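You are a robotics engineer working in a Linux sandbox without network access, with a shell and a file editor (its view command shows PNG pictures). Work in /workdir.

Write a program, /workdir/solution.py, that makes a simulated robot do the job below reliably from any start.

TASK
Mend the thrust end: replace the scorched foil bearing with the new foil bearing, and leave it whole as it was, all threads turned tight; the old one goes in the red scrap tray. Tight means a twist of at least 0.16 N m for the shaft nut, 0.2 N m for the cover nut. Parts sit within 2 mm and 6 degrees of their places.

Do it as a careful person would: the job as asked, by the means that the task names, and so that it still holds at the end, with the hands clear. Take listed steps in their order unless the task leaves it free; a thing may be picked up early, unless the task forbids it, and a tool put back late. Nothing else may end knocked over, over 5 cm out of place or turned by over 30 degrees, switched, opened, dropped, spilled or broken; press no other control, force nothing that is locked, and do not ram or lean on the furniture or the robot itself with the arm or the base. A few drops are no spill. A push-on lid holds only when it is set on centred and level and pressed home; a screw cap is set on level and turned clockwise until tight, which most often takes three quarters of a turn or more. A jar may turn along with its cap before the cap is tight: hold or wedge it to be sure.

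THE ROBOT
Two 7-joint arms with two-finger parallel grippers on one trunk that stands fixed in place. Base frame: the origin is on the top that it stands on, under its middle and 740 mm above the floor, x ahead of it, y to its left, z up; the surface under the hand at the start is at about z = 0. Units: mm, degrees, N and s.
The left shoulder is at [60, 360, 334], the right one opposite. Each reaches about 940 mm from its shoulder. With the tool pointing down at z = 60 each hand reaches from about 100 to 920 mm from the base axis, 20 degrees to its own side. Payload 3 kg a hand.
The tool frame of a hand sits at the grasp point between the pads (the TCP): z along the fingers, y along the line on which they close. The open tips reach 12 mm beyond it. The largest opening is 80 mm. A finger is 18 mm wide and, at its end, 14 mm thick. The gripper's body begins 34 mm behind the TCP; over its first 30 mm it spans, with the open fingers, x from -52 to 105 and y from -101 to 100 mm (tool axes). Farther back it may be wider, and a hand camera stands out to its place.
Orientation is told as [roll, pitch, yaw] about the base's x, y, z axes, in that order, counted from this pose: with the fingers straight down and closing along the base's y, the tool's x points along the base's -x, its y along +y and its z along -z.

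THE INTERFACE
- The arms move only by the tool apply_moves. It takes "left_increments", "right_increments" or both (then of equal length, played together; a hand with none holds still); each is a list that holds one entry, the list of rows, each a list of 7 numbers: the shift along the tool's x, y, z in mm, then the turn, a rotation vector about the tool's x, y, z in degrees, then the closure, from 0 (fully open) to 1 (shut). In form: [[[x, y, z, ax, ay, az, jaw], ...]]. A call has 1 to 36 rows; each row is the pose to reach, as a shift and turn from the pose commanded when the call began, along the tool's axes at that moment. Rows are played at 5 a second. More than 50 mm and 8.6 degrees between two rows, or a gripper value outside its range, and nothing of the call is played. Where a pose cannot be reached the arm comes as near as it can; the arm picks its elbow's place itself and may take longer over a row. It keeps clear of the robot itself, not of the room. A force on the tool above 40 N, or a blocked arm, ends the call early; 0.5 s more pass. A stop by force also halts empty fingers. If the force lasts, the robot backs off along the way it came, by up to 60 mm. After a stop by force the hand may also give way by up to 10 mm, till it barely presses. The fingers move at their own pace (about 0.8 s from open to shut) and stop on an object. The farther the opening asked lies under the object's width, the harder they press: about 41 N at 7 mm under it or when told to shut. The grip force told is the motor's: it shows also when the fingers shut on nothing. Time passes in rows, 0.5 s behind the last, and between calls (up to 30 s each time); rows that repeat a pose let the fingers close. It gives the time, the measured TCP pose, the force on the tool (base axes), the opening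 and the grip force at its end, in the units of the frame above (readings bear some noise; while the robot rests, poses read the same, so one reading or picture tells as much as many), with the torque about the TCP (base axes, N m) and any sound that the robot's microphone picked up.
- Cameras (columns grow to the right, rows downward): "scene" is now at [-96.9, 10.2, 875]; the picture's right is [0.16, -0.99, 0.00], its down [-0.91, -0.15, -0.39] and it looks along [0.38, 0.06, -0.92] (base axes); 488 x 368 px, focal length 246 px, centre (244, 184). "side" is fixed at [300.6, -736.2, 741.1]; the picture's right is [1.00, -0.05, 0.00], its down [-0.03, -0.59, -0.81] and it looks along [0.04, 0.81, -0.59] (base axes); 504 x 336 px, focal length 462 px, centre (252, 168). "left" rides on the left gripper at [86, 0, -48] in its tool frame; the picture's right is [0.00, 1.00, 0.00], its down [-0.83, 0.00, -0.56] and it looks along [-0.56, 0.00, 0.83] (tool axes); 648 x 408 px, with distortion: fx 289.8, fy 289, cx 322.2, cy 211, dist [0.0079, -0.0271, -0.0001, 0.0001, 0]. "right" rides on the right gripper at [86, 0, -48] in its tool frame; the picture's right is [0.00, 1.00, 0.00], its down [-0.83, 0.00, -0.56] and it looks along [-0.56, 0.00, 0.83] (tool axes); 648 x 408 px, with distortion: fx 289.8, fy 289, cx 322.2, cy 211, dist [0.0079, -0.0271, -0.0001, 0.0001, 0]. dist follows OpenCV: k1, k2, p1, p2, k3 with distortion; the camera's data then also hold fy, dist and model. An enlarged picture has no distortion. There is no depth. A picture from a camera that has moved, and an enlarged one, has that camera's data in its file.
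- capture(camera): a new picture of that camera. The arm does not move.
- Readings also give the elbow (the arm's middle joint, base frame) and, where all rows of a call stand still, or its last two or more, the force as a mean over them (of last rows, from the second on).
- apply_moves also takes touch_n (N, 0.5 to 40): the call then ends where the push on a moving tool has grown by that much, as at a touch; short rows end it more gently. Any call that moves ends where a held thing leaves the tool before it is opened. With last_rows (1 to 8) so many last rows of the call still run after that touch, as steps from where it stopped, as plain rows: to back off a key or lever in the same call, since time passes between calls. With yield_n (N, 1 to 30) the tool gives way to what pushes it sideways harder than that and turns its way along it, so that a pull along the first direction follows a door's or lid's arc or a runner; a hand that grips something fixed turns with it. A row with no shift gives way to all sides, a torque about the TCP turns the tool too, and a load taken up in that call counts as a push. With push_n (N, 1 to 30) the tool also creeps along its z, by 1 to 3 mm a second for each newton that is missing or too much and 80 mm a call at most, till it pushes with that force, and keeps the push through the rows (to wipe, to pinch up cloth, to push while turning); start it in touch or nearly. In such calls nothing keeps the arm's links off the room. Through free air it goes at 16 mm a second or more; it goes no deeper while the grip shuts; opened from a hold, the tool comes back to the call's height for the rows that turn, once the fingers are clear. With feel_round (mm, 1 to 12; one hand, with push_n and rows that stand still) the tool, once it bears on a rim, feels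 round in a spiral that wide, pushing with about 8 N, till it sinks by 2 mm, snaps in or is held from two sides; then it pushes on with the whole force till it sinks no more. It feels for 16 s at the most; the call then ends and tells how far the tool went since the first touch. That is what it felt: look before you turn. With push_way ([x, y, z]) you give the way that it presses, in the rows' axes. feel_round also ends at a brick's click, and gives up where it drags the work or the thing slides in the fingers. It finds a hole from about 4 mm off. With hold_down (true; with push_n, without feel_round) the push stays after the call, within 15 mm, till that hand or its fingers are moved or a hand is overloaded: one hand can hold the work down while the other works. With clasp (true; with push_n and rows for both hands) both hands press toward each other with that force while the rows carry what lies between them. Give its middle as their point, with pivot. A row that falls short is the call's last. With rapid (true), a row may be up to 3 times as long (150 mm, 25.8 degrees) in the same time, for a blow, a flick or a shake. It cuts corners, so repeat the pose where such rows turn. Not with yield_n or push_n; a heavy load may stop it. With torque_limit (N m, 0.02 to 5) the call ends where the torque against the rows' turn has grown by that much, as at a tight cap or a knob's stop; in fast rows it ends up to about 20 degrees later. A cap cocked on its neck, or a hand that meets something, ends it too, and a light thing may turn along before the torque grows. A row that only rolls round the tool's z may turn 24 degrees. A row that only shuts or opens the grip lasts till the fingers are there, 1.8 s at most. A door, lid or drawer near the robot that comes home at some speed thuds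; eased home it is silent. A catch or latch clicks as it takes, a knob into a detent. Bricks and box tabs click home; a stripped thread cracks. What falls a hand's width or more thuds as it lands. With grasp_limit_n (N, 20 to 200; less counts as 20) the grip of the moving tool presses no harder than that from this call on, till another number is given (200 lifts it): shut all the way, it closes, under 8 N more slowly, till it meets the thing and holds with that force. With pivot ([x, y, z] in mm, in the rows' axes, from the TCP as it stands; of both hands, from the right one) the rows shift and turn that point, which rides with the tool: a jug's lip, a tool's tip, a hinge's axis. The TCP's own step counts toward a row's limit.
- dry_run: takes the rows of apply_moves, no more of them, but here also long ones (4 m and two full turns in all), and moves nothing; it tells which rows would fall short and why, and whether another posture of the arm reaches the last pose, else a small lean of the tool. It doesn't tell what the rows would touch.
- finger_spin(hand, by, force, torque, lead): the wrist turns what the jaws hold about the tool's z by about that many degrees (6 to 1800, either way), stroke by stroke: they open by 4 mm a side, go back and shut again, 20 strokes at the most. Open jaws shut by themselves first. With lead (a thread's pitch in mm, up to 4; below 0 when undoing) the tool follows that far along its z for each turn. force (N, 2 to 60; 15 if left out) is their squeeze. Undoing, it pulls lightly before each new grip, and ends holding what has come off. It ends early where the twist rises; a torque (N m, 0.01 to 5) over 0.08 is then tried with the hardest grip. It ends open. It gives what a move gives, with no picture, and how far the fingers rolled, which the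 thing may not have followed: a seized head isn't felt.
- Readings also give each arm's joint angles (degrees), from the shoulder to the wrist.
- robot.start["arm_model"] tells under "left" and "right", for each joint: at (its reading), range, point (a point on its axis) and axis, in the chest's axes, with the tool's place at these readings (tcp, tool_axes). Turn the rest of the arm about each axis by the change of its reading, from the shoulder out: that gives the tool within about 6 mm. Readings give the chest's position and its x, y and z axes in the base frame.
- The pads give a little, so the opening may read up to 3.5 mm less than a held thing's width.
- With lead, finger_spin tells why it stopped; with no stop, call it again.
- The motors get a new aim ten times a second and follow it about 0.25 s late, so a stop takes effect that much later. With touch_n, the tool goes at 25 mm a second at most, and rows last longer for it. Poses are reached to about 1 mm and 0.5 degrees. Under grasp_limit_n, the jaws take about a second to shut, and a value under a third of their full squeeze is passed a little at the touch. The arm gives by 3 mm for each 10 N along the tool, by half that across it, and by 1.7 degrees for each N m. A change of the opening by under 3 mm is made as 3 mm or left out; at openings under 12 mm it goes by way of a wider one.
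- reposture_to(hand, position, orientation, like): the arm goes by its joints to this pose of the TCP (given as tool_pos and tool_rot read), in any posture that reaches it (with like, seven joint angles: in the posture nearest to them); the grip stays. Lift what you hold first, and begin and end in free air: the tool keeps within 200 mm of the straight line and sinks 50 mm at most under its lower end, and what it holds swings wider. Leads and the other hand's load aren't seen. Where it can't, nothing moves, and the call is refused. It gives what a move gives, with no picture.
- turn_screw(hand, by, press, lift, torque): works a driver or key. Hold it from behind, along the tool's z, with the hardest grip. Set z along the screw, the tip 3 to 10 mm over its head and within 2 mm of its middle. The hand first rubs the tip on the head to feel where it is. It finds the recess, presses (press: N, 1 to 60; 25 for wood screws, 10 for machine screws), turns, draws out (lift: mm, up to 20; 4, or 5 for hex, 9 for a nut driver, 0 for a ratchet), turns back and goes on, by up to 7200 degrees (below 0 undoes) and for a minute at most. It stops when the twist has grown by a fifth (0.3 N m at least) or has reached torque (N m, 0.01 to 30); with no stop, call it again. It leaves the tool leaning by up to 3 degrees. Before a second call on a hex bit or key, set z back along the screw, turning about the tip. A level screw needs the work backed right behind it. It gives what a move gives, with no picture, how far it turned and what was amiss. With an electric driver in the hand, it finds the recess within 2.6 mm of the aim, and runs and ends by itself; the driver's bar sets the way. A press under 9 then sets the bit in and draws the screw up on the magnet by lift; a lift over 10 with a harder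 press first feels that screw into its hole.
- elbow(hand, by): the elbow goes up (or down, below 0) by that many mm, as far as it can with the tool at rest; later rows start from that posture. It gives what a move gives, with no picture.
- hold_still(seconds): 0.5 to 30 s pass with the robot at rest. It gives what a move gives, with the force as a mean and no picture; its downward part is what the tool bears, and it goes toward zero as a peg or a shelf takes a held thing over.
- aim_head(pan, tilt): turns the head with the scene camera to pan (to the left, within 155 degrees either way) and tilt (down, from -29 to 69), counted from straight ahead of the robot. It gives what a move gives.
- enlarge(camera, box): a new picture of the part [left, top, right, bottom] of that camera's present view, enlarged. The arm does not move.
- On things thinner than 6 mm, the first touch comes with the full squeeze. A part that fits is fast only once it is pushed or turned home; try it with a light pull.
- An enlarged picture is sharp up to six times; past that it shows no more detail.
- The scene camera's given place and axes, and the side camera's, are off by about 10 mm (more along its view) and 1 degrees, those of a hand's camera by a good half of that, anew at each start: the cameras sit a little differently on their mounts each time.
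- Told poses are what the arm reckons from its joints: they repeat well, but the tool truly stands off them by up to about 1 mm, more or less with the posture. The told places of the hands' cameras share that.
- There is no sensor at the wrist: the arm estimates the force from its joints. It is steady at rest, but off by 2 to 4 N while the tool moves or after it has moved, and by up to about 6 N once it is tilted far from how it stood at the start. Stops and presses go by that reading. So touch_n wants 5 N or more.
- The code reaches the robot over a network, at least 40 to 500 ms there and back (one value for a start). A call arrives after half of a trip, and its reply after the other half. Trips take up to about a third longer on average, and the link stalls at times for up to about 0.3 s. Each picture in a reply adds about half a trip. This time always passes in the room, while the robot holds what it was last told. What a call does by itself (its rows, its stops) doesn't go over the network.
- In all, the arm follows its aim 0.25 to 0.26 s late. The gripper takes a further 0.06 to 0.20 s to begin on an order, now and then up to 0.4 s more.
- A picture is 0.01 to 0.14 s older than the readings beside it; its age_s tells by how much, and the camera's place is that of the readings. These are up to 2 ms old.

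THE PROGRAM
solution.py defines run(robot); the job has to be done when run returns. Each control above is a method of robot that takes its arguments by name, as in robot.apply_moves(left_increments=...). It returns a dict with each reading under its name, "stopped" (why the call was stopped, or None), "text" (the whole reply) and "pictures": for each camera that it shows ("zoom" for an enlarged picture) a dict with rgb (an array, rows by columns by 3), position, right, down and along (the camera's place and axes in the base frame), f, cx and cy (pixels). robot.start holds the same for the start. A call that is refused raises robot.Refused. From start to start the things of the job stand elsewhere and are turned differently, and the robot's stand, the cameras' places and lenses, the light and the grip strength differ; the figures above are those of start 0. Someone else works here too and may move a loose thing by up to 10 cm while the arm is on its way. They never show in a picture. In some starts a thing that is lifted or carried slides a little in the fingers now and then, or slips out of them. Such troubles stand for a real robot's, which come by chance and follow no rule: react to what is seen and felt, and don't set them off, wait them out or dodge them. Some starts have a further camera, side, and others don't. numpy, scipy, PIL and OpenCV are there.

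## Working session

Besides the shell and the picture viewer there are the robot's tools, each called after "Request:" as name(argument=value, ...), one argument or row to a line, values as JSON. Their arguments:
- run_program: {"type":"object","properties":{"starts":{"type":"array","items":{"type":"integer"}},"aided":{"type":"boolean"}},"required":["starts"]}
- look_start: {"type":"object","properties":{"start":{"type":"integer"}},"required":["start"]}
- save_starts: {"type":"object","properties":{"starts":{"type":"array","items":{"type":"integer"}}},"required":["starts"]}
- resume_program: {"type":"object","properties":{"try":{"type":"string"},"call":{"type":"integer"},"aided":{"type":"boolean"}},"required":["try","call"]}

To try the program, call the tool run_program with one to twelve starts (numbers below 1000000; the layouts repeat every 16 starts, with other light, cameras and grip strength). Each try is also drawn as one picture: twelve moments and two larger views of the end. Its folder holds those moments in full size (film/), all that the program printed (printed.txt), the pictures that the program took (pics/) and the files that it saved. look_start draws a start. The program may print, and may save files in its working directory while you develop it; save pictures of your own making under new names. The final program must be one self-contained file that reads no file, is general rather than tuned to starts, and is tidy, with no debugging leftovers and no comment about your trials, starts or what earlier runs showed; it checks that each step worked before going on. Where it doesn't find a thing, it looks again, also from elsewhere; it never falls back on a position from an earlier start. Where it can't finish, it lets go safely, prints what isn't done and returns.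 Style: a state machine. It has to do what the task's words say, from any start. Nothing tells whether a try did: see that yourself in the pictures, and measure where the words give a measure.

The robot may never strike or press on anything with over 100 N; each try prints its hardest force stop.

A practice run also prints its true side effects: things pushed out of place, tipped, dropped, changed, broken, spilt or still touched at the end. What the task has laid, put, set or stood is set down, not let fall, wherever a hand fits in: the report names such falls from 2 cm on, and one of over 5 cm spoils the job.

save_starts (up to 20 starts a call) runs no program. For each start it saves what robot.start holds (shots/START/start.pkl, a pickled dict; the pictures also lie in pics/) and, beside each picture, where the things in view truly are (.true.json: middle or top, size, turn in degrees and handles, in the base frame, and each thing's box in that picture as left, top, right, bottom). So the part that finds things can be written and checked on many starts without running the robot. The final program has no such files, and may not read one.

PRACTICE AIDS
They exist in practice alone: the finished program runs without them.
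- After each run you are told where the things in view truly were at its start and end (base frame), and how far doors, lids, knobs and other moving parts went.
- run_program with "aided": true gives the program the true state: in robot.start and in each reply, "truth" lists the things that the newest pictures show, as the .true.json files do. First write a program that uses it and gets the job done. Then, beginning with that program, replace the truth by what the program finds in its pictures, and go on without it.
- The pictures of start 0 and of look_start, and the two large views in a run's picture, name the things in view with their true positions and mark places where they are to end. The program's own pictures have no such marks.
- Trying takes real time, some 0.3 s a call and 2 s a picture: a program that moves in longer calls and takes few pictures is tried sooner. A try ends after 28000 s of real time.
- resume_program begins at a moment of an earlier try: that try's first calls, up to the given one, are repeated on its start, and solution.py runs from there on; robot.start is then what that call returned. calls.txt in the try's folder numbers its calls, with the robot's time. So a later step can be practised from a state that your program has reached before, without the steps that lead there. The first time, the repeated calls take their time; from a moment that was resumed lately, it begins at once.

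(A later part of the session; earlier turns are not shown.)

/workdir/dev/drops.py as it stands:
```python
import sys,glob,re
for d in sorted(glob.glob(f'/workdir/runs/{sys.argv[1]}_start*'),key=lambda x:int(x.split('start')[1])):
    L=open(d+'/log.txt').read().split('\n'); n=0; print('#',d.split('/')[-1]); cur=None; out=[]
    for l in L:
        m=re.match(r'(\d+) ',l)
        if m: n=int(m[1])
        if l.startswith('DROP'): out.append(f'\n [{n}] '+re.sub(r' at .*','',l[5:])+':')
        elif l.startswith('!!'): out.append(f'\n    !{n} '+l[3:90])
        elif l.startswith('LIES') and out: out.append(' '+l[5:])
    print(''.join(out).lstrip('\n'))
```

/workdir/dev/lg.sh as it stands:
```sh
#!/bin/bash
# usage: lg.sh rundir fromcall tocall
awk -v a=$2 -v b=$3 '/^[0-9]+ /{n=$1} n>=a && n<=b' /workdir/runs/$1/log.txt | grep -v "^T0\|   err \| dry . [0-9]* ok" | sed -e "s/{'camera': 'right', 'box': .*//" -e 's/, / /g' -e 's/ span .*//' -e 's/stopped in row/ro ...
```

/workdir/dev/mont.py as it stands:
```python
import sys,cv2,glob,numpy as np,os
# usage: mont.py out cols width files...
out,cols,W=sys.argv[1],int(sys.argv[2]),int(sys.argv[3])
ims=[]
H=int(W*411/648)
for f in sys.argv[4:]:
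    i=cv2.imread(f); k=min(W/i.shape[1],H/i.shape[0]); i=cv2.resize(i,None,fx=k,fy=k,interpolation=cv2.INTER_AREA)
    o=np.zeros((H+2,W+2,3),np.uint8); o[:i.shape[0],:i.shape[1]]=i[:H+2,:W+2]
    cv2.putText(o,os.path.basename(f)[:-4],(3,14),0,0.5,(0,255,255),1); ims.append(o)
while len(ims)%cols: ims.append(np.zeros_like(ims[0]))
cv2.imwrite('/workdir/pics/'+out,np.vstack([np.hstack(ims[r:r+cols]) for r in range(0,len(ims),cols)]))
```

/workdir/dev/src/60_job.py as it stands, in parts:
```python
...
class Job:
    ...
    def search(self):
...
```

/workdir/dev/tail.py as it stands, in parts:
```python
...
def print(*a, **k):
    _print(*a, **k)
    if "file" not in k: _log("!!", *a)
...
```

```bash
cd /workdir; dev/lg.sh 025_start9 72 120 190 | grep -v "capture\|dry " | head -70
```

```text
72 t=164.6 r n=15 p [309.9 -83.4 148.5] [0.1 0.1 -116.9] F [0.5 -0.5 3.2] Tz -0.12 w 24.8 g 52.1 q [120 -34 -82 157 -54 43 -157]
73 t=168.5 r n=15 p [309.9 -83.2 148.1] [0.3 0.1 -57.2] F [0.5 -0.8 0.1] Tz -0.03 w 33.8 g 0.0 q [76 -10 -30 161 -10 27 112]
74 enlarge 
 truth cover nut [310.0 23.0 135.0] [128.0 143.0] yaw -90.0 tilt 0
 truth cover nut [310.0 -83.0 142.0] [134.0 149.0] yaw 150.0 tilt 0
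 fit COVER_NUT [309.43 -83.64 133.73] yaw -89.9 tilt 0.0 score 0.51 moved [-0. -0.35 0.62] g1 0.1s
75 t=173.0 r n=15 p [310.1 -83.4 148.9] [-0.2 0.1 -116.9] F [-0.7 -1.2 4.3] Tz -0.13 w 24.5 g 51.2 q [120 -34 -81 157 -54 43 -158]
76 t=174.6 r n=4 p [310.1 -83.5 153.6] [-0.2 0.1 -117.0] F [-0.3 -1.4 2.8] Tz -0.17 w 24.5 g 52.1 q [119 -34 -80 157 -53 44 -158]
77 t=176.3 r n=5 p [310.0 -83.4 168.6] [-0.2 0.2 -117.0] F [0.9 -1.3 3.1] Tz 0.02 w 24.5 g 52.2 q [116 -37 -76 157 -52 47 -158]
DROP right cover nut plain at [309.79 -83.41 178.7 242.92 0.02 0. ]
79 t=179.0 r n=5 p [355.6 -41.6 180.1] [0.1 -0.2 -125.2] F [0.0 -2.3 1.8] Tz -0.04 w 36.7 g 0.1 q [129 -31 -85 146 -44 46 -156]
80 t=180.6 r n=2 p [355.5 -41.8 179.9] [0.1 -0.1 -125.1] F [0.1 -2.3 1.6] Tz -0.05 w 0.0 g 40.1 q [129 -31 -85 146 -45 46 -156]
== RECOVER right cover nut t 180.6 real 258
81 t=181.8 r n=0 {'seconds': 0.5} p [355.5 -41.8 179.9] [0.1 -0.1 -125.1] F [0.1 -2.2 1.6] Tz -0.05 w 0.0 g 39.9 q [129 -31 -85 146 -45 46 -156]
82 t=183.4 r n=2 p [355.5 -41.8 179.9] [0.1 -0.1 -125.1] F [0.1 -2.3 1.7] Tz -0.05 w 33.8 g 0.0 q [129 -31 -85 146 -45 46 -156]
83 t=184.6 r n=2 p [355.4 -41.9 180.8] [0.1 -0.1 -125.1] F [0.3 -2.1 1.4] Tz -0.12 w 33.8 g 0.0 q [129 -31 -85 146 -44 47 -156]
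== SEARCH right cover nut t 184.6 real 262
 examine [355.5 -41.8 187.4]
85 t=189.8 r n=20 p [355.1 -42.3 252.3] [-0.3 0.0 116.1] F [0.7 -1.0 1.6] Tz -0.1 w 33.8 g 0.1 q [100 -22 -53 146 -23 50 -52]
86 enlarge 
 truth cover nut [310.0 23.0 135.0] [128.0 143.0] yaw -90.0 tilt 0
 truth cover nut [310.0 -83.0 142.0] [134.0 149.0] yaw 90.0 tilt 0
88 t=194.9 r n=18 p [355.0 -42.3 252.3] [-0.3 0.0 -144.0] F [1.6 1.0 3.5] Tz -0.09 w 33.8 g 0.1 q [118 -36 -69 144 -40 58 -139]
89 enlarge 
 truth cover nut [310.0 23.0 135.0] [128.0 143.0] yaw -90.0 tilt 0
 truth cover nut [310.0 -83.0 142.0] [134.0 149.0] yaw 90.0 tilt 0
 fit COVER_NUT [357.19 -52.81 82.98] yaw 56.9 tilt 90.0 score 0.18 moved [ 1.69 -11.01 12.98] g76 2.3s
 fit COVER_NUT [352.91 -54.06 68.82] yaw 51.7 tilt 106.0 score 0.15 moved [ -4.28 -1.25 -14.16] g1 0.2s
 EXAM nut 0.18 false [363.48 -56.9 82.98] 90
91 t=206.2 r n=36 p [422.8 -475.7 383.5] [0.6 0.3 -58.2] F [-0.2 -0.1 2.7] Tz -0.13 w 33.8 g 0.0 q [22 -39 -33 141 -20 73 59]
92 t=208.3 r n=7 p [399.3 -520.8 399.2] [0.2 0.4 -90.3] F [1.0 -1.1 2.8] Tz -0.11 w 33.8 g 0.0 q [12 -39 -30 140 -19 76 82]
93 t=209.9 r n=2 p [399.3 -520.8 399.1] [0.2 0.4 -90.3] F [1.0 -1.0 2.7] Tz -0.11 w 79.9 g 0.1 q [12 -39 -30 140 -19 76 82]
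 truth cover nut [310.0 23.0 135.0] [128.0 143.0] yaw -90.0 tilt 0
 truth cover nut [310.0 -83.0 142.0] [134.0 149.0] yaw 90.0 tilt 0
96 t=214.8 r n=17 p [419.4 -300.5 419.8] [0.2 0.0 0.2] F [0.9 -0.2 2.0] Tz 0.02 w 79.9 g 0.0 q [43 -40 -26 139 -17 79 26]
97 t=216.0 r n=2 p [419.4 -300.5 419.8] [0.2 0.0 0.2] F [0.8 -0.2 2.1] Tz 0.02 w 79.9 g 0.2 q [43 -40 -26 139 -17 79 26]
 truth cover nut [310.0 23.0 135.0] [128.0 143.0] yaw -90.0 tilt 0
 truth cover nut [310.0 -83.0 142.0] [134.0 149.0] yaw 90.0 tilt 0
100 t=221.1 r n=18 p [419.8 -300.7 419.0] [0.2 -0.1 99.6] F [0.9 -0.1 2.4] Tz -0.09 w 79.9 g 0.0 q [68 -52 -42 137 -32 87 -59]
101 t=222.3 r n=2 p [419.8 -300.7 419.0] [0.2 -0.1 99.6] F [0.9 -0.1 2.3] Tz -0.08 w 79.9 g 0.1 q [68 -52 -42 137 -32 87 -59]
 truth cover nut [310.0 23.0 135.0] [128.0 143.0] yaw -90.0 tilt 0
 truth cover nut [310.0 -83.0 142.0] [134.0 149.0] yaw 90.0 tilt 0
104 t=226.8 r n=15 p [559.2 -39.5 399.9] [0.0 0.1 -180.0] F [1.8 -0.6 1.3] Tz -0.26 w 79.9 g 0.0 q [141 -33 -92 100 -33 81 -125]
105 t=228.0 r n=2 p [559.2 -39.6 399.8] [0.0 0.1 180.0] F [1.8 -0.6 1.4] Tz -0.26 w 79.9 g 0.0 q [141 -33 -92 100 -33 81 -125]
 truth cover nut [310.0 23.0 135.0] [128.0 143.0] yaw -90.0 tilt 0
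 truth cover nut [310.0 -83.0 142.0] [134.0 149.0] yaw 90.0 tilt 0
108 t=231.3 r n=9 p [419.0 60.1 419.4] [0.2 0.3 -170.4] F [1.0 0.0 1.0] Tz -0.2 w 79.9 g 0.2 q [143 -28 -80 106 -29 80 -119]
109 t=232.5 r n=2 p [419.1 60.1 419.4] [0.2 0.3 -170.4] F [1.0 -0.1 1.0] Tz -0.21 w 79.9 g 0.0 q [143 -28 -80 106 -29 80 -119]
 truth cover nut [310.0 23.0 135.0] [128.0 143.0] yaw -90.0 tilt 0
 truth cover nut [310.0 -83.0 142.0] [134.0 149.0] yaw 90.0 tilt 0
112 t=238.1 r n=14 p [378.5 199.3 399.1] [0.1 -0.2 120.1] F [-0.1 -1.8 0.2] Tz -0.01 w 79.9 g 0.2 q [102 22 -51 88 18 78 -70]
113 t=239.2 r n=2 p [378.5 199.3 399.2] [0.1 -0.2 120.1] F [-0.1 -1.9 0.1] Tz 0.0 w 79.9 g 0.1 q [102 22 -51 88 18 78 -70]
 truth cover nut [310.0 23.0 135.0] [128.0 143.0] yaw -90.0 tilt 0
 truth cover nut [310.0 -83.0 142.0] [134.0 149.0] yaw 90.0 tilt 0
116 t=246.0 r n=26 p [379.4 200.0 419.8] [0.1 -0.2 -44.7] F [1.8 -1.3 2.3] Tz -0.05 w 79.9 g 0.2 q [116 38 -78 83 37 88 84]
117 t=247.1 r n=2 p [379.5 200.0 419.8] [0.1 -0.2 -44.7] F [1.8 -1.3 2.3] Tz -0.05 w 79.9 g 0.0 q [116 38 -78 83 37 88 84]
 truth cover nut [310.0 23.0 135.0] [128.0 143.0] yaw -90.0 tilt 0
 truth cover nut [310.0 -83.0 142.0] [134.0 149.0] yaw 90.0 tilt 0
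 peaks
!! search (right cover nut): it is nowhere to be seen
== RECOVER right cover nut t 247.1 real 346
119 t=254.3 r n=0 {'seconds': 0.5} p [379.5 200.0 419.8] [0.1 -0.2 -44.7] F [1.9 -1.4 2.4] Tz -0.05 w 79.9 g 0.0 q [116 38 -78 83 37 88 84]
120 t=255.4 r n=2 p [379.5 200.0 419.8] [0.1 -0.2 -44.7] F [1.8 -1.3 2.3] Tz -0.06 w 79.9 g 0.1 q [116 38 -78 83 37 88 84]
```

```bash
cd /workdir; dev/lg.sh 025_start8 266 312 190 | grep -v "capture\|dry \| t=" | head -50; dev/lg.sh 025_start5 206 256 190 | grep -v "capture\|dry \| t=" | head -60
```

```text
266 enlarge 
 truth thrust cover [260.0 -30.0 110.0] [70.0 150.0] yaw -90.0 tilt 0
 truth cover nut [225.0 111.0 8.0] [0.0 15.0] yaw 95.0 tilt 0
 truth cover nut [260.0 -83.0 142.0] [134.0 149.0] yaw 154.0 tilt 0
 fit COVER [260.12 -30.31 69.95] yaw -89.9 tilt 0.0 score 0.47 moved [0. 0.12 0.05] g1 0.1s
DROP cover plain at [260.13 -30.21 237.51 90.05 -0.07 0.03]
== RECOVER cover t 519.7 real 783
== SEARCH cover t 523.2 real 788
 examine [301.2 41.8 277.3]
278 enlarge 
 truth thrust cover [260.0 -30.0 110.0] [70.0 150.0] yaw -91.0 tilt 0
 truth cover nut [225.0 111.0 8.0] [0.0 15.0] yaw 95.0 tilt 0
 truth cover nut [259.0 -59.0 136.0] [128.0 143.0] yaw -151.0 tilt 180
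281 enlarge 
 truth thrust cover [260.0 -30.0 110.0] [70.0 150.0] yaw -91.0 tilt 0
 truth cover nut [225.0 111.0 8.0] [0.0 15.0] yaw 95.0 tilt 0
 truth cover nut [259.0 -59.0 136.0] [128.0 143.0] yaw -151.0 tilt 180
 fit COVER [270.81 75.65 41.47] yaw -10.9 tilt 88.0 score 0.19 moved [-30.39 33.85 41.47] g252 10.1s
 fit COVER [269.49 77.17 48.47] yaw -9.7 tilt 89.5 score 0.22 moved [-1.32 1.52 7.01] g1 0.4s
 fit COVER [254.29 -6.68 76.15] yaw 108.9 tilt 115.5 score 0.18 moved [ -8.47 -50.13 66.34] g486 17.1s
 EXAM cover 0.19 false [262.75 36.5 42.86] 88
 truth thrust cover [260.0 -30.0 110.0] [70.0 150.0] yaw -91.0 tilt 0
 truth cover nut [225.0 111.0 8.0] [0.0 15.0] yaw 95.0 tilt 0
 truth cover nut [259.0 -59.0 136.0] [128.0 143.0] yaw -151.0 tilt 180
 truth thrust cover [260.0 -30.0 110.0] [70.0 150.0] yaw -91.0 tilt 0
 truth cover nut [225.0 111.0 8.0] [0.0 15.0] yaw 95.0 tilt 0
 truth cover nut [259.0 -59.0 136.0] [128.0 143.0] yaw -151.0 tilt 180
 truth thrust cover [260.0 -30.0 110.0] [70.0 150.0] yaw -91.0 tilt 0
 truth cover nut [225.0 111.0 8.0] [0.0 15.0] yaw 95.0 tilt 0
 truth cover nut [259.0 -59.0 136.0] [128.0 143.0] yaw -151.0 tilt 180
 truth thrust cover [260.0 -30.0 110.0] [70.0 150.0] yaw -91.0 tilt 0
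 truth cover nut [225.0 111.0 8.0] [0.0 15.0] yaw 95.0 tilt 0
 truth cover nut [259.0 -59.0 136.0] [128.0 143.0] yaw -151.0 tilt 180
 truth thrust cover [260.0 -30.0 110.0] [70.0 150.0] yaw -91.0 tilt 0
 truth cover nut [225.0 111.0 8.0] [0.0 15.0] yaw 95.0 tilt 0
 truth cover nut [259.0 -59.0 136.0] [128.0 143.0] yaw -151.0 tilt 180
 truth thrust cover [260.0 -30.0 110.0] [70.0 150.0] yaw -91.0 tilt 0
 truth cover nut [225.0 111.0 8.0] [0.0 15.0] yaw 95.0 tilt 0
 truth cover nut [259.0 -59.0 136.0] [128.0 143.0] yaw -151.0 tilt 180
 truth thrust cover [260.0 -30.0 110.0] [70.0 150.0] yaw -91.0 tilt 0
 truth cover nut [225.0 111.0 8.0] [0.0 15.0] yaw 95.0 tilt 0
 truth cover nut [259.0 -59.0 136.0] [128.0 143.0] yaw -151.0 tilt 180
 peaks
!! search (cover): it is nowhere to be seen
== RECOVER cover t 603.0 real 914
DROP cover plain at [332.02 3.66 248.69 90.08 -0.02 -0.02]
== RECOVER cover t 441.5 real 666
== SEARCH cover t 445.4 real 670
 examine [393.4 -52.3 322.3]
216 enlarge 
 truth thrust cover [308.0 20.0 129.0] [82.0 177.0] yaw -86.0 tilt 6
 truth cover nut [328.0 249.0 8.0] [0.0 15.0] yaw -170.0 tilt 180
 truth cover nut [379.0 -130.0 8.0] [0.0 15.0] yaw 40.0 tilt 0
219 enlarge 
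 truth thrust cover [308.0 20.0 129.0] [82.0 177.0] yaw -86.0 tilt 6
 truth cover nut [328.0 249.0 8.0] [0.0 15.0] yaw -170.0 tilt 180
 truth cover nut [379.0 -130.0 8.0] [0.0 15.0] yaw 40.0 tilt 0
 fit COVER [368.12 -76.53 41.47] yaw 86.0 tilt 88.0 score 0.25 moved [-25.28 -24.23 41.47] g252 10.2s
 fit COVER [368.83 -75.19 39.09] yaw 85.8 tilt 85.8 score 0.29 moved [ 0.7 1.34 -2.38] g1 0.4s
 fit COVER [363.65 -84.54 15.65] yaw 84.5 tilt 85.9 score 0.29 moved [-44.31 -11.63 5.84] g486 17.6s
 EXAM cover 0.25 false [403.36 -88.37 18.54] 86
 truth thrust cover [308.0 20.0 129.0] [82.0 177.0] yaw -86.0 tilt 6
 truth cover nut [328.0 249.0 8.0] [0.0 15.0] yaw -170.0 tilt 180
 truth cover nut [379.0 -130.0 8.0] [0.0 15.0] yaw 40.0 tilt 0
 truth thrust cover [308.0 20.0 129.0] [82.0 177.0] yaw -86.0 tilt 6
 truth cover nut [328.0 249.0 8.0] [0.0 15.0] yaw -170.0 tilt 180
 truth cover nut [379.0 -130.0 8.0] [0.0 15.0] yaw 40.0 tilt 0
 truth thrust cover [308.0 20.0 129.0] [82.0 177.0] yaw -86.0 tilt 6
 truth cover nut [328.0 249.0 8.0] [0.0 15.0] yaw -170.0 tilt 180
 truth cover nut [379.0 -130.0 8.0] [0.0 15.0] yaw 40.0 tilt 0
 truth thrust cover [308.0 20.0 129.0] [82.0 177.0] yaw -86.0 tilt 6
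 truth cover nut [328.0 249.0 8.0] [0.0 15.0] yaw -170.0 tilt 180
 truth cover nut [379.0 -130.0 8.0] [0.0 15.0] yaw 40.0 tilt 0
 truth thrust cover [308.0 20.0 129.0] [82.0 177.0] yaw -86.0 tilt 6
 truth cover nut [328.0 249.0 8.0] [0.0 15.0] yaw -170.0 tilt 180
 truth cover nut [379.0 -130.0 8.0] [0.0 15.0] yaw 40.0 tilt 0
 truth thrust cover [308.0 20.0 129.0] [82.0 177.0] yaw -86.0 tilt 6
 truth cover nut [328.0 249.0 8.0] [0.0 15.0] yaw -170.0 tilt 180
 truth cover nut [379.0 -130.0 8.0] [0.0 15.0] yaw 40.0 tilt 0
 truth thrust cover [308.0 20.0 129.0] [82.0 177.0] yaw -86.0 tilt 6
 truth cover nut [328.0 249.0 8.0] [0.0 15.0] yaw -170.0 tilt 180
 truth cover nut [379.0 -130.0 8.0] [0.0 15.0] yaw 40.0 tilt 0
 peaks (238,42)=0.23
 examine [237.5 42.5 0. ]
251 enlarge 
 truth thrust cover [308.0 20.0 129.0] [82.0 177.0] yaw -86.0 tilt 6
 truth cover nut [328.0 249.0 8.0] [0.0 15.0] yaw -170.0 tilt 180
 truth cover nut [379.0 -130.0 8.0] [0.0 15.0] yaw 40.0 tilt 0
254 enlarge 
 truth thrust cover [308.0 20.0 129.0] [82.0 177.0] yaw -86.0 tilt 6
 truth cover nut [328.0 249.0 8.0] [0.0 15.0] yaw -170.0 tilt 180
 truth cover nut [379.0 -130.0 8.0] [0.0 15.0] yaw 40.0 tilt 0
 fit COVER [301.6 68.79 41.47] yaw -92.3 tilt 88.0 score 0.20 moved [64.1 26.29 33.47] g252 9.9s
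 fit COVER [301.13 68.38 47.04] yaw -90.7 tilt 91.6 score 0.21 moved [-0.47 -0.41 5.57] g1 0.4s
 fit COVER [301.9 40.44 15.85] yaw -24.7 tilt 104.8 score 0.27 moved [ 40.26 -36.38 -1.97] g486 16.8s
 EXAM cover 0.23 false [264.17 31.94 5.65] 105
!! search (cover): it is nowhere to be seen
== RECOVER cover t 540.5 real 876
```

```bash
cd /workdir; for s in 0 2 3 4 14; do python dev/drops.py 025 | awk -v s="025_start$s" '/^#/{p=($2==s)} p' | uniq -f1 | head -22 | cut -c1-160; done
```

```text
# 025_start0
 [78] right cover nut plain: right(209,-129,13)t90
 [160] left cover nut plain: left(415,-71,8)t0
 [214] cover plain:
    !222 MOVED leaflet [553.0, 11.0, 133.0] [556.0, 11.0, 133.0] cover(416,78,33)t90
 [324] shaft nut plain: shaft(365,-194,8)t0
 [343] runner plain: runne(383,-214,10)t0
 [398] scorched bearing plain: scorc(481,-211,22)t65
    !445 fetch (scorched bearing): neither hand can get at it scorc(481,-211,22)t65
    !581 fetch (scorched bearing): neither hand can get at it
    !581 Not done: the scorched bearing is lying loose; the new bearing is lying loose; the runn
# 025_start2
 [75] right cover nut plain: right(220,112,8)t0
 [119] left cover nut plain: left(285,-13,136)t0
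 [191] cover plain: cover(349,159,40)t0
    !265 Traceback (most recent call last):
# 025_start3
 [75] right cover nut plain: right(299,88,13)t90
 [158] left cover nut plain: left(327,169,8)t0
 [177] cover plain: cover(380,-175,40)t0
    !282 unscrew (shaft nut): out of reach
    !285 recover (shaft nut): out of reach
    !297 recover (shaft nut): out of reach shaft(261,-30,119)t0P
    !314 unscrew (shaft nut): out of reach
    !317 recover (shaft nut): out of reach
    !320 Not done: the scorched bearing is in its seat; the new bearing is lying loose; the shaf
    !322 retire (shaft nut): out of reach
# 025_start4
 [78] right cover nut plain: right(295,-2,136)t0
 [182] left cover nut plain: left(400,-257,8)t0
 [235] cover plain:
    !243 MOVED leaflet [541.0, 5.0, 133.0] [588.0, 8.0, 133.0] cover(468,-158,35)t89
 [345] shaft nut plain: shaft(331,-100,7)t1
 [364] runner plain: runne(285,-109,16)t135
 [425] scorched bearing plain: scorc(417,-144,15)t180WRONG[310.0, 20.0, 69.0]t0
    !498 stow (scorched bearing): there is no free place for it
    !510 give_up (scorched bearing): there is no free place for it
    !510 Not done: the scorched bearing is in the hand; the new bearing is lying loose; the runn
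# 025_start14
 [78] right cover nut plain: right(368,143,8)t0
 [122] left cover nut plain: left(389,-113,7)t179WRONG[310.0, 73.0, 141.0]t0
 [176] cover plain: cover(246,-552,34)t89WRONG[310.0, 20.0, 110.0]t0
 [284] shaft nut plain: shaft(369,-136,7)t179
 [337] runner plain: runne(382,-173,14)t11
 [391] scorched bearing plain: scorc(335,-16,85)t0
    !447 stow (scorched bearing): there is no free place for it
    !459 give_up (scorched bearing): there is no free place for it
    !459 Not done: the scorched bearing is in the hand; the new bearing is lying loose; the runn
```

```bash
cd /workdir; dev/lg.sh 025_start3 268 298 260 | grep -v "truth\|enlarge" | head -40; python - <<'E'
import pickle
s=pickle.load(open('/workdir/shots/3/start.pkl','rb'))
print(s['arm_model']['right']['range'])
E
```

```text
268 t=645.7 r n=15 p [260.8 -29.5 121.7] [0.2 -0.1 -46.6] F [-1.2 0.0 -0.2] Tz -0.18 w 33.8 g 0.0 q [156 56 -87 152 75 59 56]
 fit SHAFT_NUT [261.1 -29.21 107.55] yaw -90.1 tilt 0.0 score 0.57 moved [0. 0.56 0.07] g1 0.1s
270 t=650.7 r n=15 p [260.4 -29.9 122.6] [0.0 -0.2 -106.4] F [-5.0 -5.5 6.4] Tz -0.14 w 25.2 g 36.9 q [163 6 -101 158 16 24 -206]
271 t=655.3 r n=15 p [260.8 -29.2 122.5] [0.0 -0.1 -46.4] F [-1.2 -0.1 1.9] Tz -0.04 w 34.1 g 0.0 q [156 57 -87 152 75 60 56]
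 fit SHAFT_NUT [261.14 -29.17 108.67] yaw -90.1 tilt 0.0 score 0.57 moved [-0. 0.63 -0.29] g1 0.1s
273 t=660.5 r n=15 p [260.5 -29.8 123.3] [0.0 -0.1 -106.2] F [-5.2 -2.1 3.3] Tz -0.21 w 25.0 g 37.0 q [163 7 -101 158 17 24 -207]
274 t=665.2 r n=15 p [261.0 -29.6 123.3] [0.2 -0.2 -46.7] F [-0.5 -0.6 0.2] Tz -0.06 w 34.1 g 0.0 q [157 58 -88 152 75 60 56]
 fit SHAFT_NUT [261.01 -29.29 109.67] yaw -90.1 tilt 0.0 score 0.57 moved [-0. 0.45 -0.17] g1 0.1s
276 t=670.7 r n=15 p [260.3 -30.3 124.3] [0.0 -0.1 -106.1] F [-3.7 -5.3 6.7] Tz 0.09 w 24.7 g 37.5 q [164 8 -101 158 18 24 -208]
277 t=672.5 r n=4 p [260.3 -30.2 124.3] [0.0 -0.2 -106.2] F [-1.8 -3.1 -10.3] Tz -0.01 w 24.7 g 37.0 q [164 8 -101 158 18 24 -208]
278 t=674.4 r n=4 p [260.3 -30.2 124.3] [0.0 -0.2 -106.2] F [-6.2 -6.9 5.8] Tz 0.0 w 24.7 g 37.2 q [164 8 -101 158 18 24 -208]
279 t=679.7 r n=15 p [260.8 -29.2 124.5] [0.1 -0.3 -46.3] F [-1.4 -0.5 1.7] Tz -0.02 w 33.8 g 0.0 q [157 58 -88 152 75 61 56]
 fit SHAFT_NUT [261.1 -29.2 110.78] yaw -90.1 tilt 0.0 score 0.58 moved [ 0. 0.58 -0.27] g1 0.1s
281 t=684.9 r n=15 p [260.3 -29.8 125.3] [0.2 0.1 -106.2] F [-4.6 -4.1 5.1] Tz -0.09 w 25.2 g 36.9 q [164 8 -101 158 20 24 -209]
282 t=686.6 r n=4 p [260.3 -29.8 125.3] [0.2 -0.2 -106.3] F [-6.7 -6.1 1.2] Tz -0.1 w 25.2 g 37.4 ['right hand out of reach approached as far as the arm can: row 3 (row 3: joint 1 7 at its end (1 is at the shoulder); short by 3.0 mm and 0.0 degrees)'] q [164 8
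!! unscrew (shaft nut): out of reach
== RECOVER shaft nut t 686.6 real 947
283 t=688.0 r n=0 {'seconds': 0.5} p [260.3 -29.7 125.3] [0.2 -0.3 -106.3] F [-6.3 -5.4 2.6] Tz -0.12 w 25.2 g 36.5 q [164 8 -100 158 19 25 -208]
284 t=690.6 r n=2 p [260.3 -29.7 125.3] [0.2 -0.3 -106.4] F [-0.7 0.8 0.5] Tz -0.11 w 34.1 g 0.0 q [163 8 -100 158 19 25 -208]
285 t=691.9 r n=3 p [261.1 -29.3 126.3] [0.2 -0.4 -106.3] F [-1.6 1.6 0.0] Tz -0.15 w 34.1 g 0.0 ['right hand out of reach approached as far as the arm can: row 1 (row 1: joint 1 7 at its end (1 is at the shoulder); short by 12.0 mm and 0.0 degrees)'] q [164 8
!! recover (shaft nut): out of reach
== RECOVER shaft nut t 691.9 real 953
286 t=693.4 r n=0 {'seconds': 0.5} p [261.2 -29.3 126.3] [0.2 -0.3 -106.4] F [-1.9 1.7 0.1] Tz -0.14 w 34.1 g 0.1 q [164 8 -101 158 19 25 -209]
287 t=695.1 r n=2 p [261.2 -29.3 126.3] [0.2 -0.3 -106.4] F [-1.5 1.5 -0.1] Tz -0.15 w 40.0 g 0.0 q [164 8 -101 158 19 25 -209]
288 t=696.4 r n=3 p [260.8 -28.6 127.2] [0.2 -0.4 -106.3] F [0.2 -1.1 -0.9] Tz -0.2 w 40.0 g 0.0 ['right hand out of reach approached as far as the arm can: row 1 (row 1: joint 1 7 at its end (1 is at the shoulder); short by 10.0 mm and 0.0 degrees)'] q [164 9
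!! recover (shaft nut): out of reach
== RECOVER shaft nut t 696.4 real 957
289 t=697.9 r n=0 {'seconds': 0.5} p [260.9 -28.6 127.2] [0.2 -0.3 -106.3] F [0.2 -0.9 -1.0] Tz -0.2 w 40.0 g 0.1 q [164 9 -101 158 20 26 -209]
290 t=699.5 r n=2 p [260.9 -28.6 127.1] [0.2 -0.3 -106.3] F [0.1 -1.0 -0.9] Tz -0.2 w 46.0 g 0.0 q [164 9 -101 158 20 26 -209]
291 t=700.8 r n=2 p [261.9 -28.2 127.3] [0.2 -0.3 -106.4] F [-1.4 0.4 -0.4] Tz -0.27 w 46.0 g 0.0 ['right hand out of reach approached as far as the arm can: row 1 (row 1: joint 1 7 at its end (1 is at the shoulder); short by 7.0 mm and 0.0 degrees)'] q [164 8
!! recover (shaft nut): out of reach
== RECOVER shaft nut t 700.8 real 960
292 t=702.2 r n=0 {'seconds': 0.5} p [261.8 -28.1 127.3] [0.2 -0.3 -106.4] F [-1.2 0.3 -0.5] Tz -0.27 w 46.0 g 0.1 q [164 8 -101 158 19 25 -208]
293 t=703.8 r n=2 p [261.7 -28.1 128.2] [0.2 -0.3 -106.3] F [-0.5 0.0 -0.9] Tz -0.22 w 52.0 g 0.1 q [164 9 -101 158 20 26 -209]
294 t=705.1 r n=2 p [261.9 -27.1 129.2] [0.2 -0.3 -106.3] F [-0.8 -0.6 1.0] Tz -0.21 w 52.0 g 0.0 ['right hand out of reach approached as far as the arm can: row 1 (row 1: joint 1 7 at its end (1 is at the shoulder); short by 7.0 mm and 0.0 degrees)'] q [164 9
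!! recover (shaft nut): out of reach
== RECOVER shaft nut t 705.1 real 963
295 t=706.6 r n=0 {'seconds': 0.5} p [261.9 -27.4 129.2] [0.2 -0.3 -106.4] F [0.3 -0.7 0.8] Tz -0.19 w 52.0 g 0.1 q [164 9 -101 158 20 26 -209]
296 t=708.2 r n=2 p [261.9 -27.4 129.2] [0.2 -0.3 -106.4] F [0.2 -0.7 0.9] Tz -0.19 w 58.0 g 0.0 q [164 9 -101 158 20 26 -209]
297 t=709.6 r n=2 p [262.7 -26.8 128.8] [0.2 -0.3 -106.4] F [-0.7 -1.0 1.1] Tz -0.06 w 58.0 g 0.0 ['right hand out of reach approached as far as the arm can: row 1 (row 1: joint 1 7 at its end (1 is at the shoulder); short by 4.0 mm and 0.0 degrees)'] q [164 9
[[-164.0, 164.0], [-99.0, 99.0], [-164.0, 164.0], [6.0, 174.0], [-164.0, 164.0], [-33.0, 179.0], [-209.0, 119.0]]
```

```bash
cd /workdir; dev/lg.sh 025_start4 478 500 200 | grep -v "truth\|enlarge" | head -40; grep -c . dev/t15.py; cat dev/t15.py
```

```text
478 t=945.7 r n=19 p [436.8 -167.4 187.4] [-0.1 -0.2 74.1] F [-0.3 5.4 0.3] Tz 0.13 w 79.4 g 0.1 q [130 33 -100 148 46 48 -80]
481 t=950.5 r n=18 p [437.8 -167.5 188.0] [-0.1 0.0 174.4] F [-0.5 2.7 2.5] Tz -0.1 w 79.4 g 0.1 q [143 16 -113 150 24 39 -165]
 fit OLD_BEARING [ 425.49 -170.28 63.88] yaw 113.0 tilt 65.0 score 0.19 moved [-12.01 -2.78 63.88] g76 4.8s
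 fit OLD_BEARING [ 425.04 -172.23 66.52] yaw 112.9 tilt 66.5 score 0.22 moved [-0.45 -1.95 2.64] g1 0.5s
 fit OLD_BEARING [ 417.3 -143.48 30.98] yaw 17.3 tilt 177.2 score 0.36 moved [-20.71 18.89 23.94] g162 3.7s
 EXAM bearing 0.32 false [ 417.4 -144.21 16. ] 177
 examine [322.5 201. 0. ]
484 t=963.9 r n=16 p [322.1 201.3 144.1] [0.2 0.0 155.0] F [-0.1 1.7 1.1] Tz -0.04 w 79.4 g 0.0 q [110 38 -49 110 37 50 -114]
487 t=968.7 r n=18 p [322.3 201.0 144.3] [0.0 0.2 -105.1] F [-0.2 2.5 2.1] Tz 0.03 w 79.4 g 0.1 q [95 30 -32 111 23 44 -205]
 fit OLD_BEARING [299.53 172.93 19.88] yaw -34.6 tilt 65.0 score 0.21 moved [-22.97 -28.07 15.88] g38 3.0s
 fit OLD_BEARING [299.89 174.23 22.53] yaw -34.6 tilt 65.0 score 0.21 moved [0.36 1.29 2.65] g1 0.4s
 fit OLD_BEARING [289.84 178.43 17.73] yaw -41.1 tilt 65.0 score 0.21 moved [-1.97 14.08 6.69] g162 3.2s
 EXAM bearing 0.21 false [291.81 161.74 26.22] 65
LIES scorc(417,-144,15)t180WRONG[310.0 20.0 69.0]t0
== FETCH scorched bearing t 968.7 real 1411
 GRASP right [ 414.53 -143.37 16.09 174.57 -2.84 -29.87] (30.5 49 62) 1.6s
490 t=978.5 r n=2 p [322.3 201.0 144.3] [0.0 0.2 -105.2] F [0.0 2.5 1.7] Tz 0.02 w 61.6 g 0.1 q [95 30 -32 111 23 44 -205]
491 t=983.1 r n=19 p [414.1 -143.1 144.4] [0.3 30.1 174.7] F [-0.6 4.0 2.9] Tz -0.19 w 61.6 g 0.1 q [130 23 -81 165 25 -6 -147]
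 fit OLD_BEARING [ 416.92 -143.59 30. ] yaw -0.4 tilt 180.0 score 0.36 moved [-0.1 0.01 0. ] g1 0.1s
493 t=984.9 r n=4 p [414.6 -143.4 84.6] [-0.1 29.9 174.7] F [-0.2 1.4 2.5] Tz -0.04 w 61.6 g 0.1 q [98 27 -51 163 16 -18 -137]
 fit OLD_BEARING [ 417.43 -143.76 30. ] yaw -0.4 tilt 180.0 score 0.33 moved [ 0.51 -0.16 0. ] g1 0.1s
495 t=986.2 r n=2 p [415.1 -143.4 84.3] [-0.1 29.9 174.7] F [0.0 2.1 4.2] Tz -0.14 w 61.6 g 0.1 q [98 27 -50 163 16 -18 -137]
496 t=992.5 r n=28 {'touch_n': 8} p [415.3 -143.7 16.0] [-0.1 29.9 174.7] F [-0.5 3.3 3.9] Tz 0.16 w 61.6 g 0.0 q [82 40 -35 158 10 -27 -127]
497 t=993.9 r n=2 p [415.4 -143.8 16.0] [-0.2 29.9 174.4] F [-0.5 2.8 3.0] Tz -0.06 w 49.3 g 50.0 q [82 40 -35 158 10 -27 -127]
498 t=995.3 r n=4 p [415.3 -143.2 30.8] [-0.2 29.9 174.4] F [0.2 3.7 -0.5] Tz -0.28 w 49.3 g 49.9 q [84 37 -38 159 10 -25 -129]
== SCRAP scorched bearing t 995.3 real 1433
== STOW scorched bearing t 995.3 real 1434
!! stow (scorched bearing): there is no free place for it
== RECOVER scorched bearing t 995.3 real 1434
499 t=997.0 r n=0 {'seconds': 0.5} p [415.3 -143.4 30.7] [-0.2 29.9 174.4] F [0.2 3.6 -0.6] Tz -0.27 w 49.3 g 50.3 q [84 37 -38 159 10 -25 -129]
500 t=999.3 r n=8 p [414.9 -143.3 104.9] [-0.2 29.8 174.4] F [0.3 1.5 0.6] Tz -0.32 w 49.3 g 50.3 q [107 24 -60 164 18 -14 -139]
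== SCRAP scorched bearing t 999.3 real 1439
== STOW scorched bearing t 999.3 real 1440
!! stow (scorched bearing): there is no free place for it
== RECOVER scorched bearing t 999.3 real 1441
28
exec(open('/workdir/dev/base.py').read())
class Fake:
    class Refused(Exception): pass
    def __init__(s,n): s.start=pickle.load(open(f'/workdir/shots/{n}/start.pkl','rb'))
    def dry_run(s,**k): return dict(text="every row is in reach")
def mkjob(run):
    d=glob.glob(f'/workdir/runs/{run}')[0]; r=pickle.load(open(d+'/room.pkl','rb')); j=Job(Fake(int(run.split('start')[1])%16)); R=j.room
    R.bare,R.unknown=r['bare'],r['unknown'].astype(np.float32)
    for k,v in r['frames'].items(): setattr(R,k,Frame(*v))
    for p in j.strip_order: p.frame=j.seat_of(p)
    m=re.search(r'== MAP.*?fit NEW_BEARING \[([^\]]*)\]',open(d+'/log.txt').read(),re.S); j.new.frame=Frame([float(v) for v in m[1].split()]); j.new.status=LOOSE
    j.left.parked=True; return j
if __name__=='__main__':
  for run in sys.argv[1:]:
    j=mkjob(run); out=[]
    for p in j.strip_order[:5]:
        pl=next(j.room.free_spots(p,[j.right],j.cover if p in j.nuts else None)); p.frame=Frame(pl); p.status=LOOSE; out.append(f'{p.name.split()[0]} {pl[:2]}')
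    print(run,*out)
  j=mkjob(sys.argv[1]); 
  for p in (j.cover,j.shaft_nut,j.runner,j.new):
    for tilt in p.shape.tilts:
        p.frame=p.shape.postures(np.array([380,-280.,0]),[tilt])[0 if tilt in(0,180) else 4]; p.status=LOOSE; t=time.time()
        pose=j.grasp_pose(p)
        if pose is None: print(p.name,tilt,None); continue
        arm=j.right; arm.tool=Frame(pose[:3],tool_axes(pose)); arm.aim=pose; j.take_up(p,p.frame)
        poses,tilts=j.layings(p,np.array([380,-280.,0]),PITCHES); u=p.shape.unrest(tilts); k=u.argmin()
        print(p.name,tilt,p.grip,pose,'->',round(tilts[k]),f'{time.time()-t:.1f}s'); arm.load=None; arm.aim=at_height(pose,300)
    p.status=LOST
```

```bash
cd /workdir; cat > dev/qs.py <<'E'
import sys,glob,re
for d in sorted(glob.glob(f'/workdir/runs/{sys.argv[1]}_start*'),key=lambda x:int(x.split('start')[1])):
    out=[];q=None;mx=0
    for l in open(d+'/log.txt'):
        m=re.search(r' r n=.* q \[(.*)\]',l)
        if m: q=[int(v) for v in m[1].split(',')]; mx=max(mx,q[0])
        if l.startswith('==') and q:
            if out: out[-1]+=f'<{mx}'
            out.append(f'{l.split()[1][:3]}{q[0]}'); mx=0
    print(d.split('_')[-1],' '.join(out[:int(sys.argv[2])]))
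E
python dev/qs.py 025 34 | head -5 | cut -c1-420; dev/lg.sh 025_start3 222 262 250 | grep " t=\|==" | sed 's/ F \[.*q \[/ q [/' | head -40
```

```text
start0 CAL81<115 MAP88<0 UNS88<112 REC93<93 SEA93<145 UNS16<16 REC-76<0 SEA-76<13 LIF-48<2 REC2<2 SEA2<12 REC-21<13 UNS13<19 REC2<2 SEA2<16 LIF16<18 REC-6<0 SEA-6<51 LIF40<50 REC38<38 SEA38<76 FET74<0 REC-20<0 SEA-20<94 FET94<0 REC-11<0 SEA-11<84 FET84<0 REC-17<0 SEA-17<62 FET62<0 REC-24<0 SEA-24<49 FET49<0
start1 CAL113<144 MAP132<0 UNS132<148 REC147<147 SEA147<151 REC117<117 SEA117<159 REC138<138 SEA138<156 REC139<139 SEA139<156 REC141<141 SEA141<157 REC139<139 SEA139<156 UNS111<140 REC80<80 SEA79<145 LIF79<99 REC84<84 SEA84<142 REC39<117 UNS117<143 REC88<88 SEA88<146 LIF85<104 REC97<98 SEA98<150 LIF150<150 REC149<150 SEA150<148 FET86<103 SCR100<0 STO100<35
start2 CAL96<125 MAP102<0 UNS102<121 REC77<77 SEA77<94 UNS78<87 REC26<26 SEA26<67 FET67<67 STO66<50 LIF50<61 REC59<59 SEA59<50 REC39<80 UNS80
start3 CAL102<131 MAP111<0 UNS111<164 REC164<164 SEA164<160 UNS106<127 REC46<46 SEA46<62 LIF43<49 REC30<30 SEA30<84 REC84<117 UNS117<165 REC164<164 REC164<164 REC164<164 REC164<164 REC164<164 REC164<164 SEA164<164 UNS164<164 REC164<164 REC164<164 GIV164<0 RET164
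start4 CAL96<122 MAP102<0 UNS102<106 REC43<43 SEA43<123 FET115<119 STO118<119 UNS118<125 REC49<49 SEA49<112 LIF92<155 REC118<118 SEA118<152 REC144<147 UNS117<144 REC80<80 SEA80<109 LIF109<164 REC127<127 SEA126<162 LIF154<154 REC118<119 SEA119<150 FET95<130 SCR84<0 STO84<0 REC84<107 SCR107<0 STO107<0 REC107<107 SCR107<0 STO107<0 REC107<108 SCR108<0
222 t=538.0 r n=18 p [380.7 -172.1 189.2] [-0.2 0.2 179.8] q [84 -28 -60 158 -36 42 -123]
== RECORD new bearing t 538.0 real 770
225 t=553.6 r n=36 p [399.4 -520.8 399.7] [0.0 0.4 -89.9] q [2 -36 -22 140 -13 74 77]
226 t=555.0 r n=2 p [399.5 -520.7 399.7] [0.0 0.3 -89.8] q [2 -36 -22 140 -13 74 77]
227 t=556.4 r n=2 p [399.5 -520.7 399.7] [0.0 0.3 -89.8] q [2 -36 -22 140 -13 74 77]
230 t=562.1 r n=16 p [420.6 -300.1 419.2] [0.0 0.1 -0.3] q [33 -37 -18 139 -11 77 21]
231 t=563.5 r n=2 p [420.6 -300.1 419.1] [0.0 0.1 -0.4] q [33 -37 -18 139 -11 77 21]
234 t=569.7 r n=18 p [420.2 -300.1 419.4] [-0.2 -0.2 99.6] q [56 -45 -35 138 -24 82 -67]
235 t=571.3 r n=2 p [420.2 -300.1 419.4] [-0.2 -0.2 99.6] q [56 -45 -35 138 -24 82 -66]
238 t=576.6 r n=15 p [560.0 -38.9 399.3] [0.2 0.1 179.8] q [92 13 -65 101 12 74 -155]
239 t=578.1 r n=2 p [560.0 -39.0 399.3] [0.2 0.1 179.7] q [92 13 -65 101 12 74 -155]
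242 t=582.5 r n=9 p [419.3 59.4 419.6] [0.1 0.1 -170.1] q [106 -3 -55 108 -3 74 -138]
243 t=583.8 r n=2 p [419.4 59.4 419.6] [0.1 0.1 -170.1] q [106 -3 -55 108 -3 74 -138]
246 t=589.2 r n=14 p [379.4 199.3 399.6] [0.2 -0.3 120.4] q [106 25 -57 87 21 80 -73]
247 t=590.6 r n=2 p [379.4 199.3 399.6] [0.2 -0.3 120.4] q [106 25 -57 87 21 80 -73]
250 t=598.3 r n=26 p [379.7 199.4 420.1] [0.2 -0.2 -44.8] q [117 44 -85 83 44 92 80]
251 t=599.9 r n=2 p [379.7 199.4 420.0] [0.2 -0.2 -44.8] q [117 44 -85 83 44 92 80]
== UNSCREW shaft nut t 599.9 real 837
253 t=602.6 r n=2 p [379.7 199.5 420.0] [0.2 -0.2 -44.8] q [117 44 -85 83 44 92 80]
254 t=606.5 r n=14 p [260.8 -30.3 143.2] [0.1 0.0 14.0] q [160 38 -93 154 59 46 4]
256 t=609.0 r n=2 p [260.8 -30.3 142.5] [0.1 0.0 14.0] q [160 38 -93 154 59 46 4]
257 t=611.9 r n=10 {'touch_n': 8} p [261.0 -29.1 118.8] [0.1 0.0 14.0] q [155 37 -86 154 62 43 2]
260 t=615.1 r n=5 p [260.8 -29.3 118.3] [0.2 -0.2 -46.3] q [156 47 -86 153 70 51 58]
261 t=619.3 r n=15 p [260.5 -29.9 119.1] [0.0 -0.1 -105.9] q [165 3 -105 159 8 22 -201]
262 t=624.9 r n=15 p [260.8 -29.6 119.2] [0.0 -0.3 -46.6] q [156 54 -86 152 74 57 57]
```

```bash
cd /workdir; cat runs/025_start*/log.txt | grep "EXAM" | awk '{k=$2" "$4; v[k]=v[k]" "$3} END{for(k in v) print k":"v[k]}' | python -c "
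import sys
from collections import Counter
for l in sorted(sys.stdin):
    k,v=l.split(':'); c=Counter(v.split()); print(k, ' '.join(f'{a[2:]}x{c[a]}' for a in sorted(c) if float(a)>0.21))"; grep -h "EXAM.*0\.\(2[789]\|[3-9].\) false" runs/025_start*/log.txt /dev/null -H | sed 's/runs.025_//; s/.log.txt: *EXAM//' | sort | uniq -c | sort -k2,2 | awk '{$1=$1};1' | head -50
```

```text
bearing false 22x4 23x2 24x3 25x4 26x4 27x4 28x9 29x9 30x3 31x1 32x2 33x2 34x1 35x4 36x1 38x1 40x1 41x1 42x1 44x1 47x1 48x3 49x1 52x1
bearing true 35x1 38x2 39x3 40x1 41x2 48x1
cover false 23x1 25x5 26x2 38x1 51x1
cover true 40x1 43x1 48x2 51x2
nut false 23x1 24x1 25x1 28x1 29x1 44x1 50x1
nut true 33x1 34x2 35x1 36x1 39x2 42x1 45x2 46x4 47x3 49x3 50x1 51x1 52x1 53x2 56x1
runner false 53x1
runner true 37x1 48x1 49x1 54x1
1 start1 bearing 0.33 false [342.97 -87.6 17.12] 64
1 start1 bearing 0.40 false [387.2 -96.89 17.65] 173
1 start1 bearing 0.41 false [ 442.83 -144.53 22.22] 65
1 start1 bearing 0.42 false [ 481.86 -147.29 15. ] 180
1 start1 bearing 0.44 false [444.66 279.54 15. ] 180
1 start1 bearing 0.47 false [ 458.95 -151.34 15. ] 0
1 start1 bearing 0.48 false [ 390.32 -180.2 15. ] 0
1 start1 bearing 0.48 false [ 390.96 -181.13 15. ] 0
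1 start1 bearing 0.48 false [ 439.33 -164.45 15. ] 0
1 start1 bearing 0.49 false [ 454.32 -169.53 22.3 ] 64
1 start1 bearing 0.52 false [ 390.94 -180.64 15. ] 0
1 start1 cover 0.51 false [ 671.18 -367.78 36.69] 135
1 start1 nut 0.28 false [ 72.4 649.5 21.1] 147
1 start1 nut 0.50 false [329.44 137. 6.82] 180
1 start1 runner 0.53 false [336.56 -94.39 10. ] 0
1 start14 cover 0.38 false [ 246.22 -551.8 33.81] 89
1 start14 nut 0.44 false [ 388.71 -112.94 6.59] 179
1 start4 bearing 0.32 false [ 417.4 -144.21 16. ] 177
1 start4 bearing 0.33 false [ 417.02 -143.61 15. ] 180
1 start7 bearing 0.27 false [398.37 -23.07 86.02] 65
1 start7 bearing 0.27 false [398.63 -23.05 86.19] 65
1 start7 bearing 0.27 false [398.73 -23.11 86.2 ] 65
1 start7 bearing 0.27 false [401.52 -23.26 92.22] 65
1 start7 bearing 0.28 false [399.84 -21.88 89.22] 65
1 start7 bearing 0.28 false [399.87 -21.7 89.22] 65
1 start7 bearing 0.28 false [399.99 -21.72 89.22] 65
1 start7 bearing 0.28 false [400.14 -23.33 89.22] 65
1 start7 bearing 0.28 false [400.21 -22.52 89.22] 65
1 start7 bearing 0.28 false [400.33 -22.13 89.22] 65
1 start7 bearing 0.28 false [401.21 -24.22 89.15] 64
1 start7 bearing 0.28 false [401.25 -22.96 92.22] 65
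1 start7 bearing 0.28 false [401.5 -23.41 92.22] 65
1 start7 bearing 0.29 false [347.87 -80.67 43.23] 120
1 start7 bearing 0.29 false [398.84 -19.63 89.22] 65
1 start7 bearing 0.29 false [399.65 -21.6 89.22] 65
1 start7 bearing 0.29 false [399.77 -21.25 89.22] 65
1 start7 bearing 0.29 false [400.05 -21.79 89.22] 65
1 start7 bearing 0.29 false [400.06 -23.91 89.22] 65
1 start7 bearing 0.29 false [400.06 -23.93 89.22] 65
1 start7 bearing 0.29 false [400.09 -22.19 89.22] 65
1 start7 bearing 0.29 false [400.11 -21.76 89.22] 65
1 start7 bearing 0.30 false [393. -48.23 75.22] 65
1 start7 bearing 0.30 false [393.02 -47.63 75.22] 65
1 start7 bearing 0.30 false [399.74 -26.81 92.22] 65
1 start7 bearing 0.31 false [345.43 -67.57 39.22] 120
1 start7 bearing 0.32 false [397.01 -24.49 89.22] 65
1 start7 bearing 0.34 false [391.74 -46.56 75.22] 65
1 start7 bearing 0.35 false [397.06 -25.17 89.22] 65
1 start7 bearing 0.35 false [397.93 -24.91 89.22] 65
1 start7 bearing 0.35 false [398.33 -25.15 89.22] 65
```

```bash
cd /workdir; python dev/drops.py 025 | awk -v s="025_start7" '/^#/{p=($2==s)} p' | head -12 | cut -c1-200; grep -n "DROP scorched" -A48 runs/025_start7/log.txt | grep -v "dry \| t=\|err \|capture" | cut -c1-150 | head -24; cat dev/pic.py
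```

```text
# 025_start7
 [75] right cover nut plain: right(258,103,13)t90
 [154] left cover nut plain: left(323,153,7)t0
 [173] cover plain:
    !181 MOVED leaflet [494.0, -35.0, 133.0] [524.0, -39.0, 133.0] cover(389,-40,37)t135
 [285] shaft nut plain: shaft(300,19,78)t0
 [357] runner plain: runne(303,-61,80)t0
 [395] scorched bearing plain:
    !403 MOVED leaflet [524.0, -39.0, 133.0] [532.0, -39.0, 133.0]
    !467 search (scorched bearing): it is nowhere to be seen
    !536 search (scorched bearing): it is nowhere to be seen
    !604 search (scorched bearing): it is nowhere to be seen
778:DROP scorched bearing plain at [324.06 -63.87 196.47  50.07  -0.04  -0.02]
781-== RECOVER scorched bearing t 800.2 real 1176
785-== SEARCH scorched bearing t 804.1 real 1178
786-   examine [ 382.9 -111.1  242.6]
790-403 enlarge {'camera': 'right', 'box': [187, 75, 453, 243]}
791-!! MOVED leaflet [524.0, -39.0, 133.0] [532.0, -39.0, 133.0]
795-406 enlarge {'camera': 'right', 'box': [188, 76, 454, 243]}
796-      fit OLD_BEARING [373.   -78.01  15.88] yaw -87.7 tilt 65.0 score 0.13 moved [-9.9  33.09 15.88] g76 4.3s span [16, 16, 0, 0, 0, 10]
797-      fit OLD_BEARING [377.22 -73.69  18.53] yaw -88.7 tilt 78.2 score 0.27 moved [4.22 4.32 2.65] g1 0.4s span [4, 4, 3, 10, 10, 0]
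798-      fit OLD_BEARING [332.44 -67.58  46.72] yaw 100.8 tilt 120.0 score 0.35 moved [-26.97   8.36  39.68] g162 3.6s span [12, 12, 8, 10, 10, 10]
799-   EXAM bearing 0.31 false [345.43 -67.57  39.22] 120
import sys,glob,re,subprocess,os
def files(run):
    d=glob.glob(f'/workdir/runs/{run}')[0]
    n=[int(l.split()[0]) for l in open(d+'/log.txt') if re.match(r'\d+ (capture|enlarge)',l)]
    f=sorted((x for x in glob.glob(d+'/pics/*.png') if not os.path.basename(x).startswith('000')),key=lambda x:int(os.path.basename(x).split('_')[0]))
    return dict(zip(n,f))
if __name__=='__main__':
    out=[]
    for a in sys.argv[1:]:
        if '_' in a: m=files(a)
        else: out.append(m[min(k for k in m if k>=int(a))])
    if os.path.exists('/workdir/pics/a.png'): os.remove('/workdir/pics/a.png')
    subprocess.run(['python','/workdir/dev/mont.py','a.png',str(min(4 if len(out)>9 else 3,len(out))),'400' if len(out)>9 else '480',*out])
```

```bash
cd /workdir; python dev/pic.py 025_start7 403 406 418 025_start0 406 409 400 && echo ok
```

```text
ok
```

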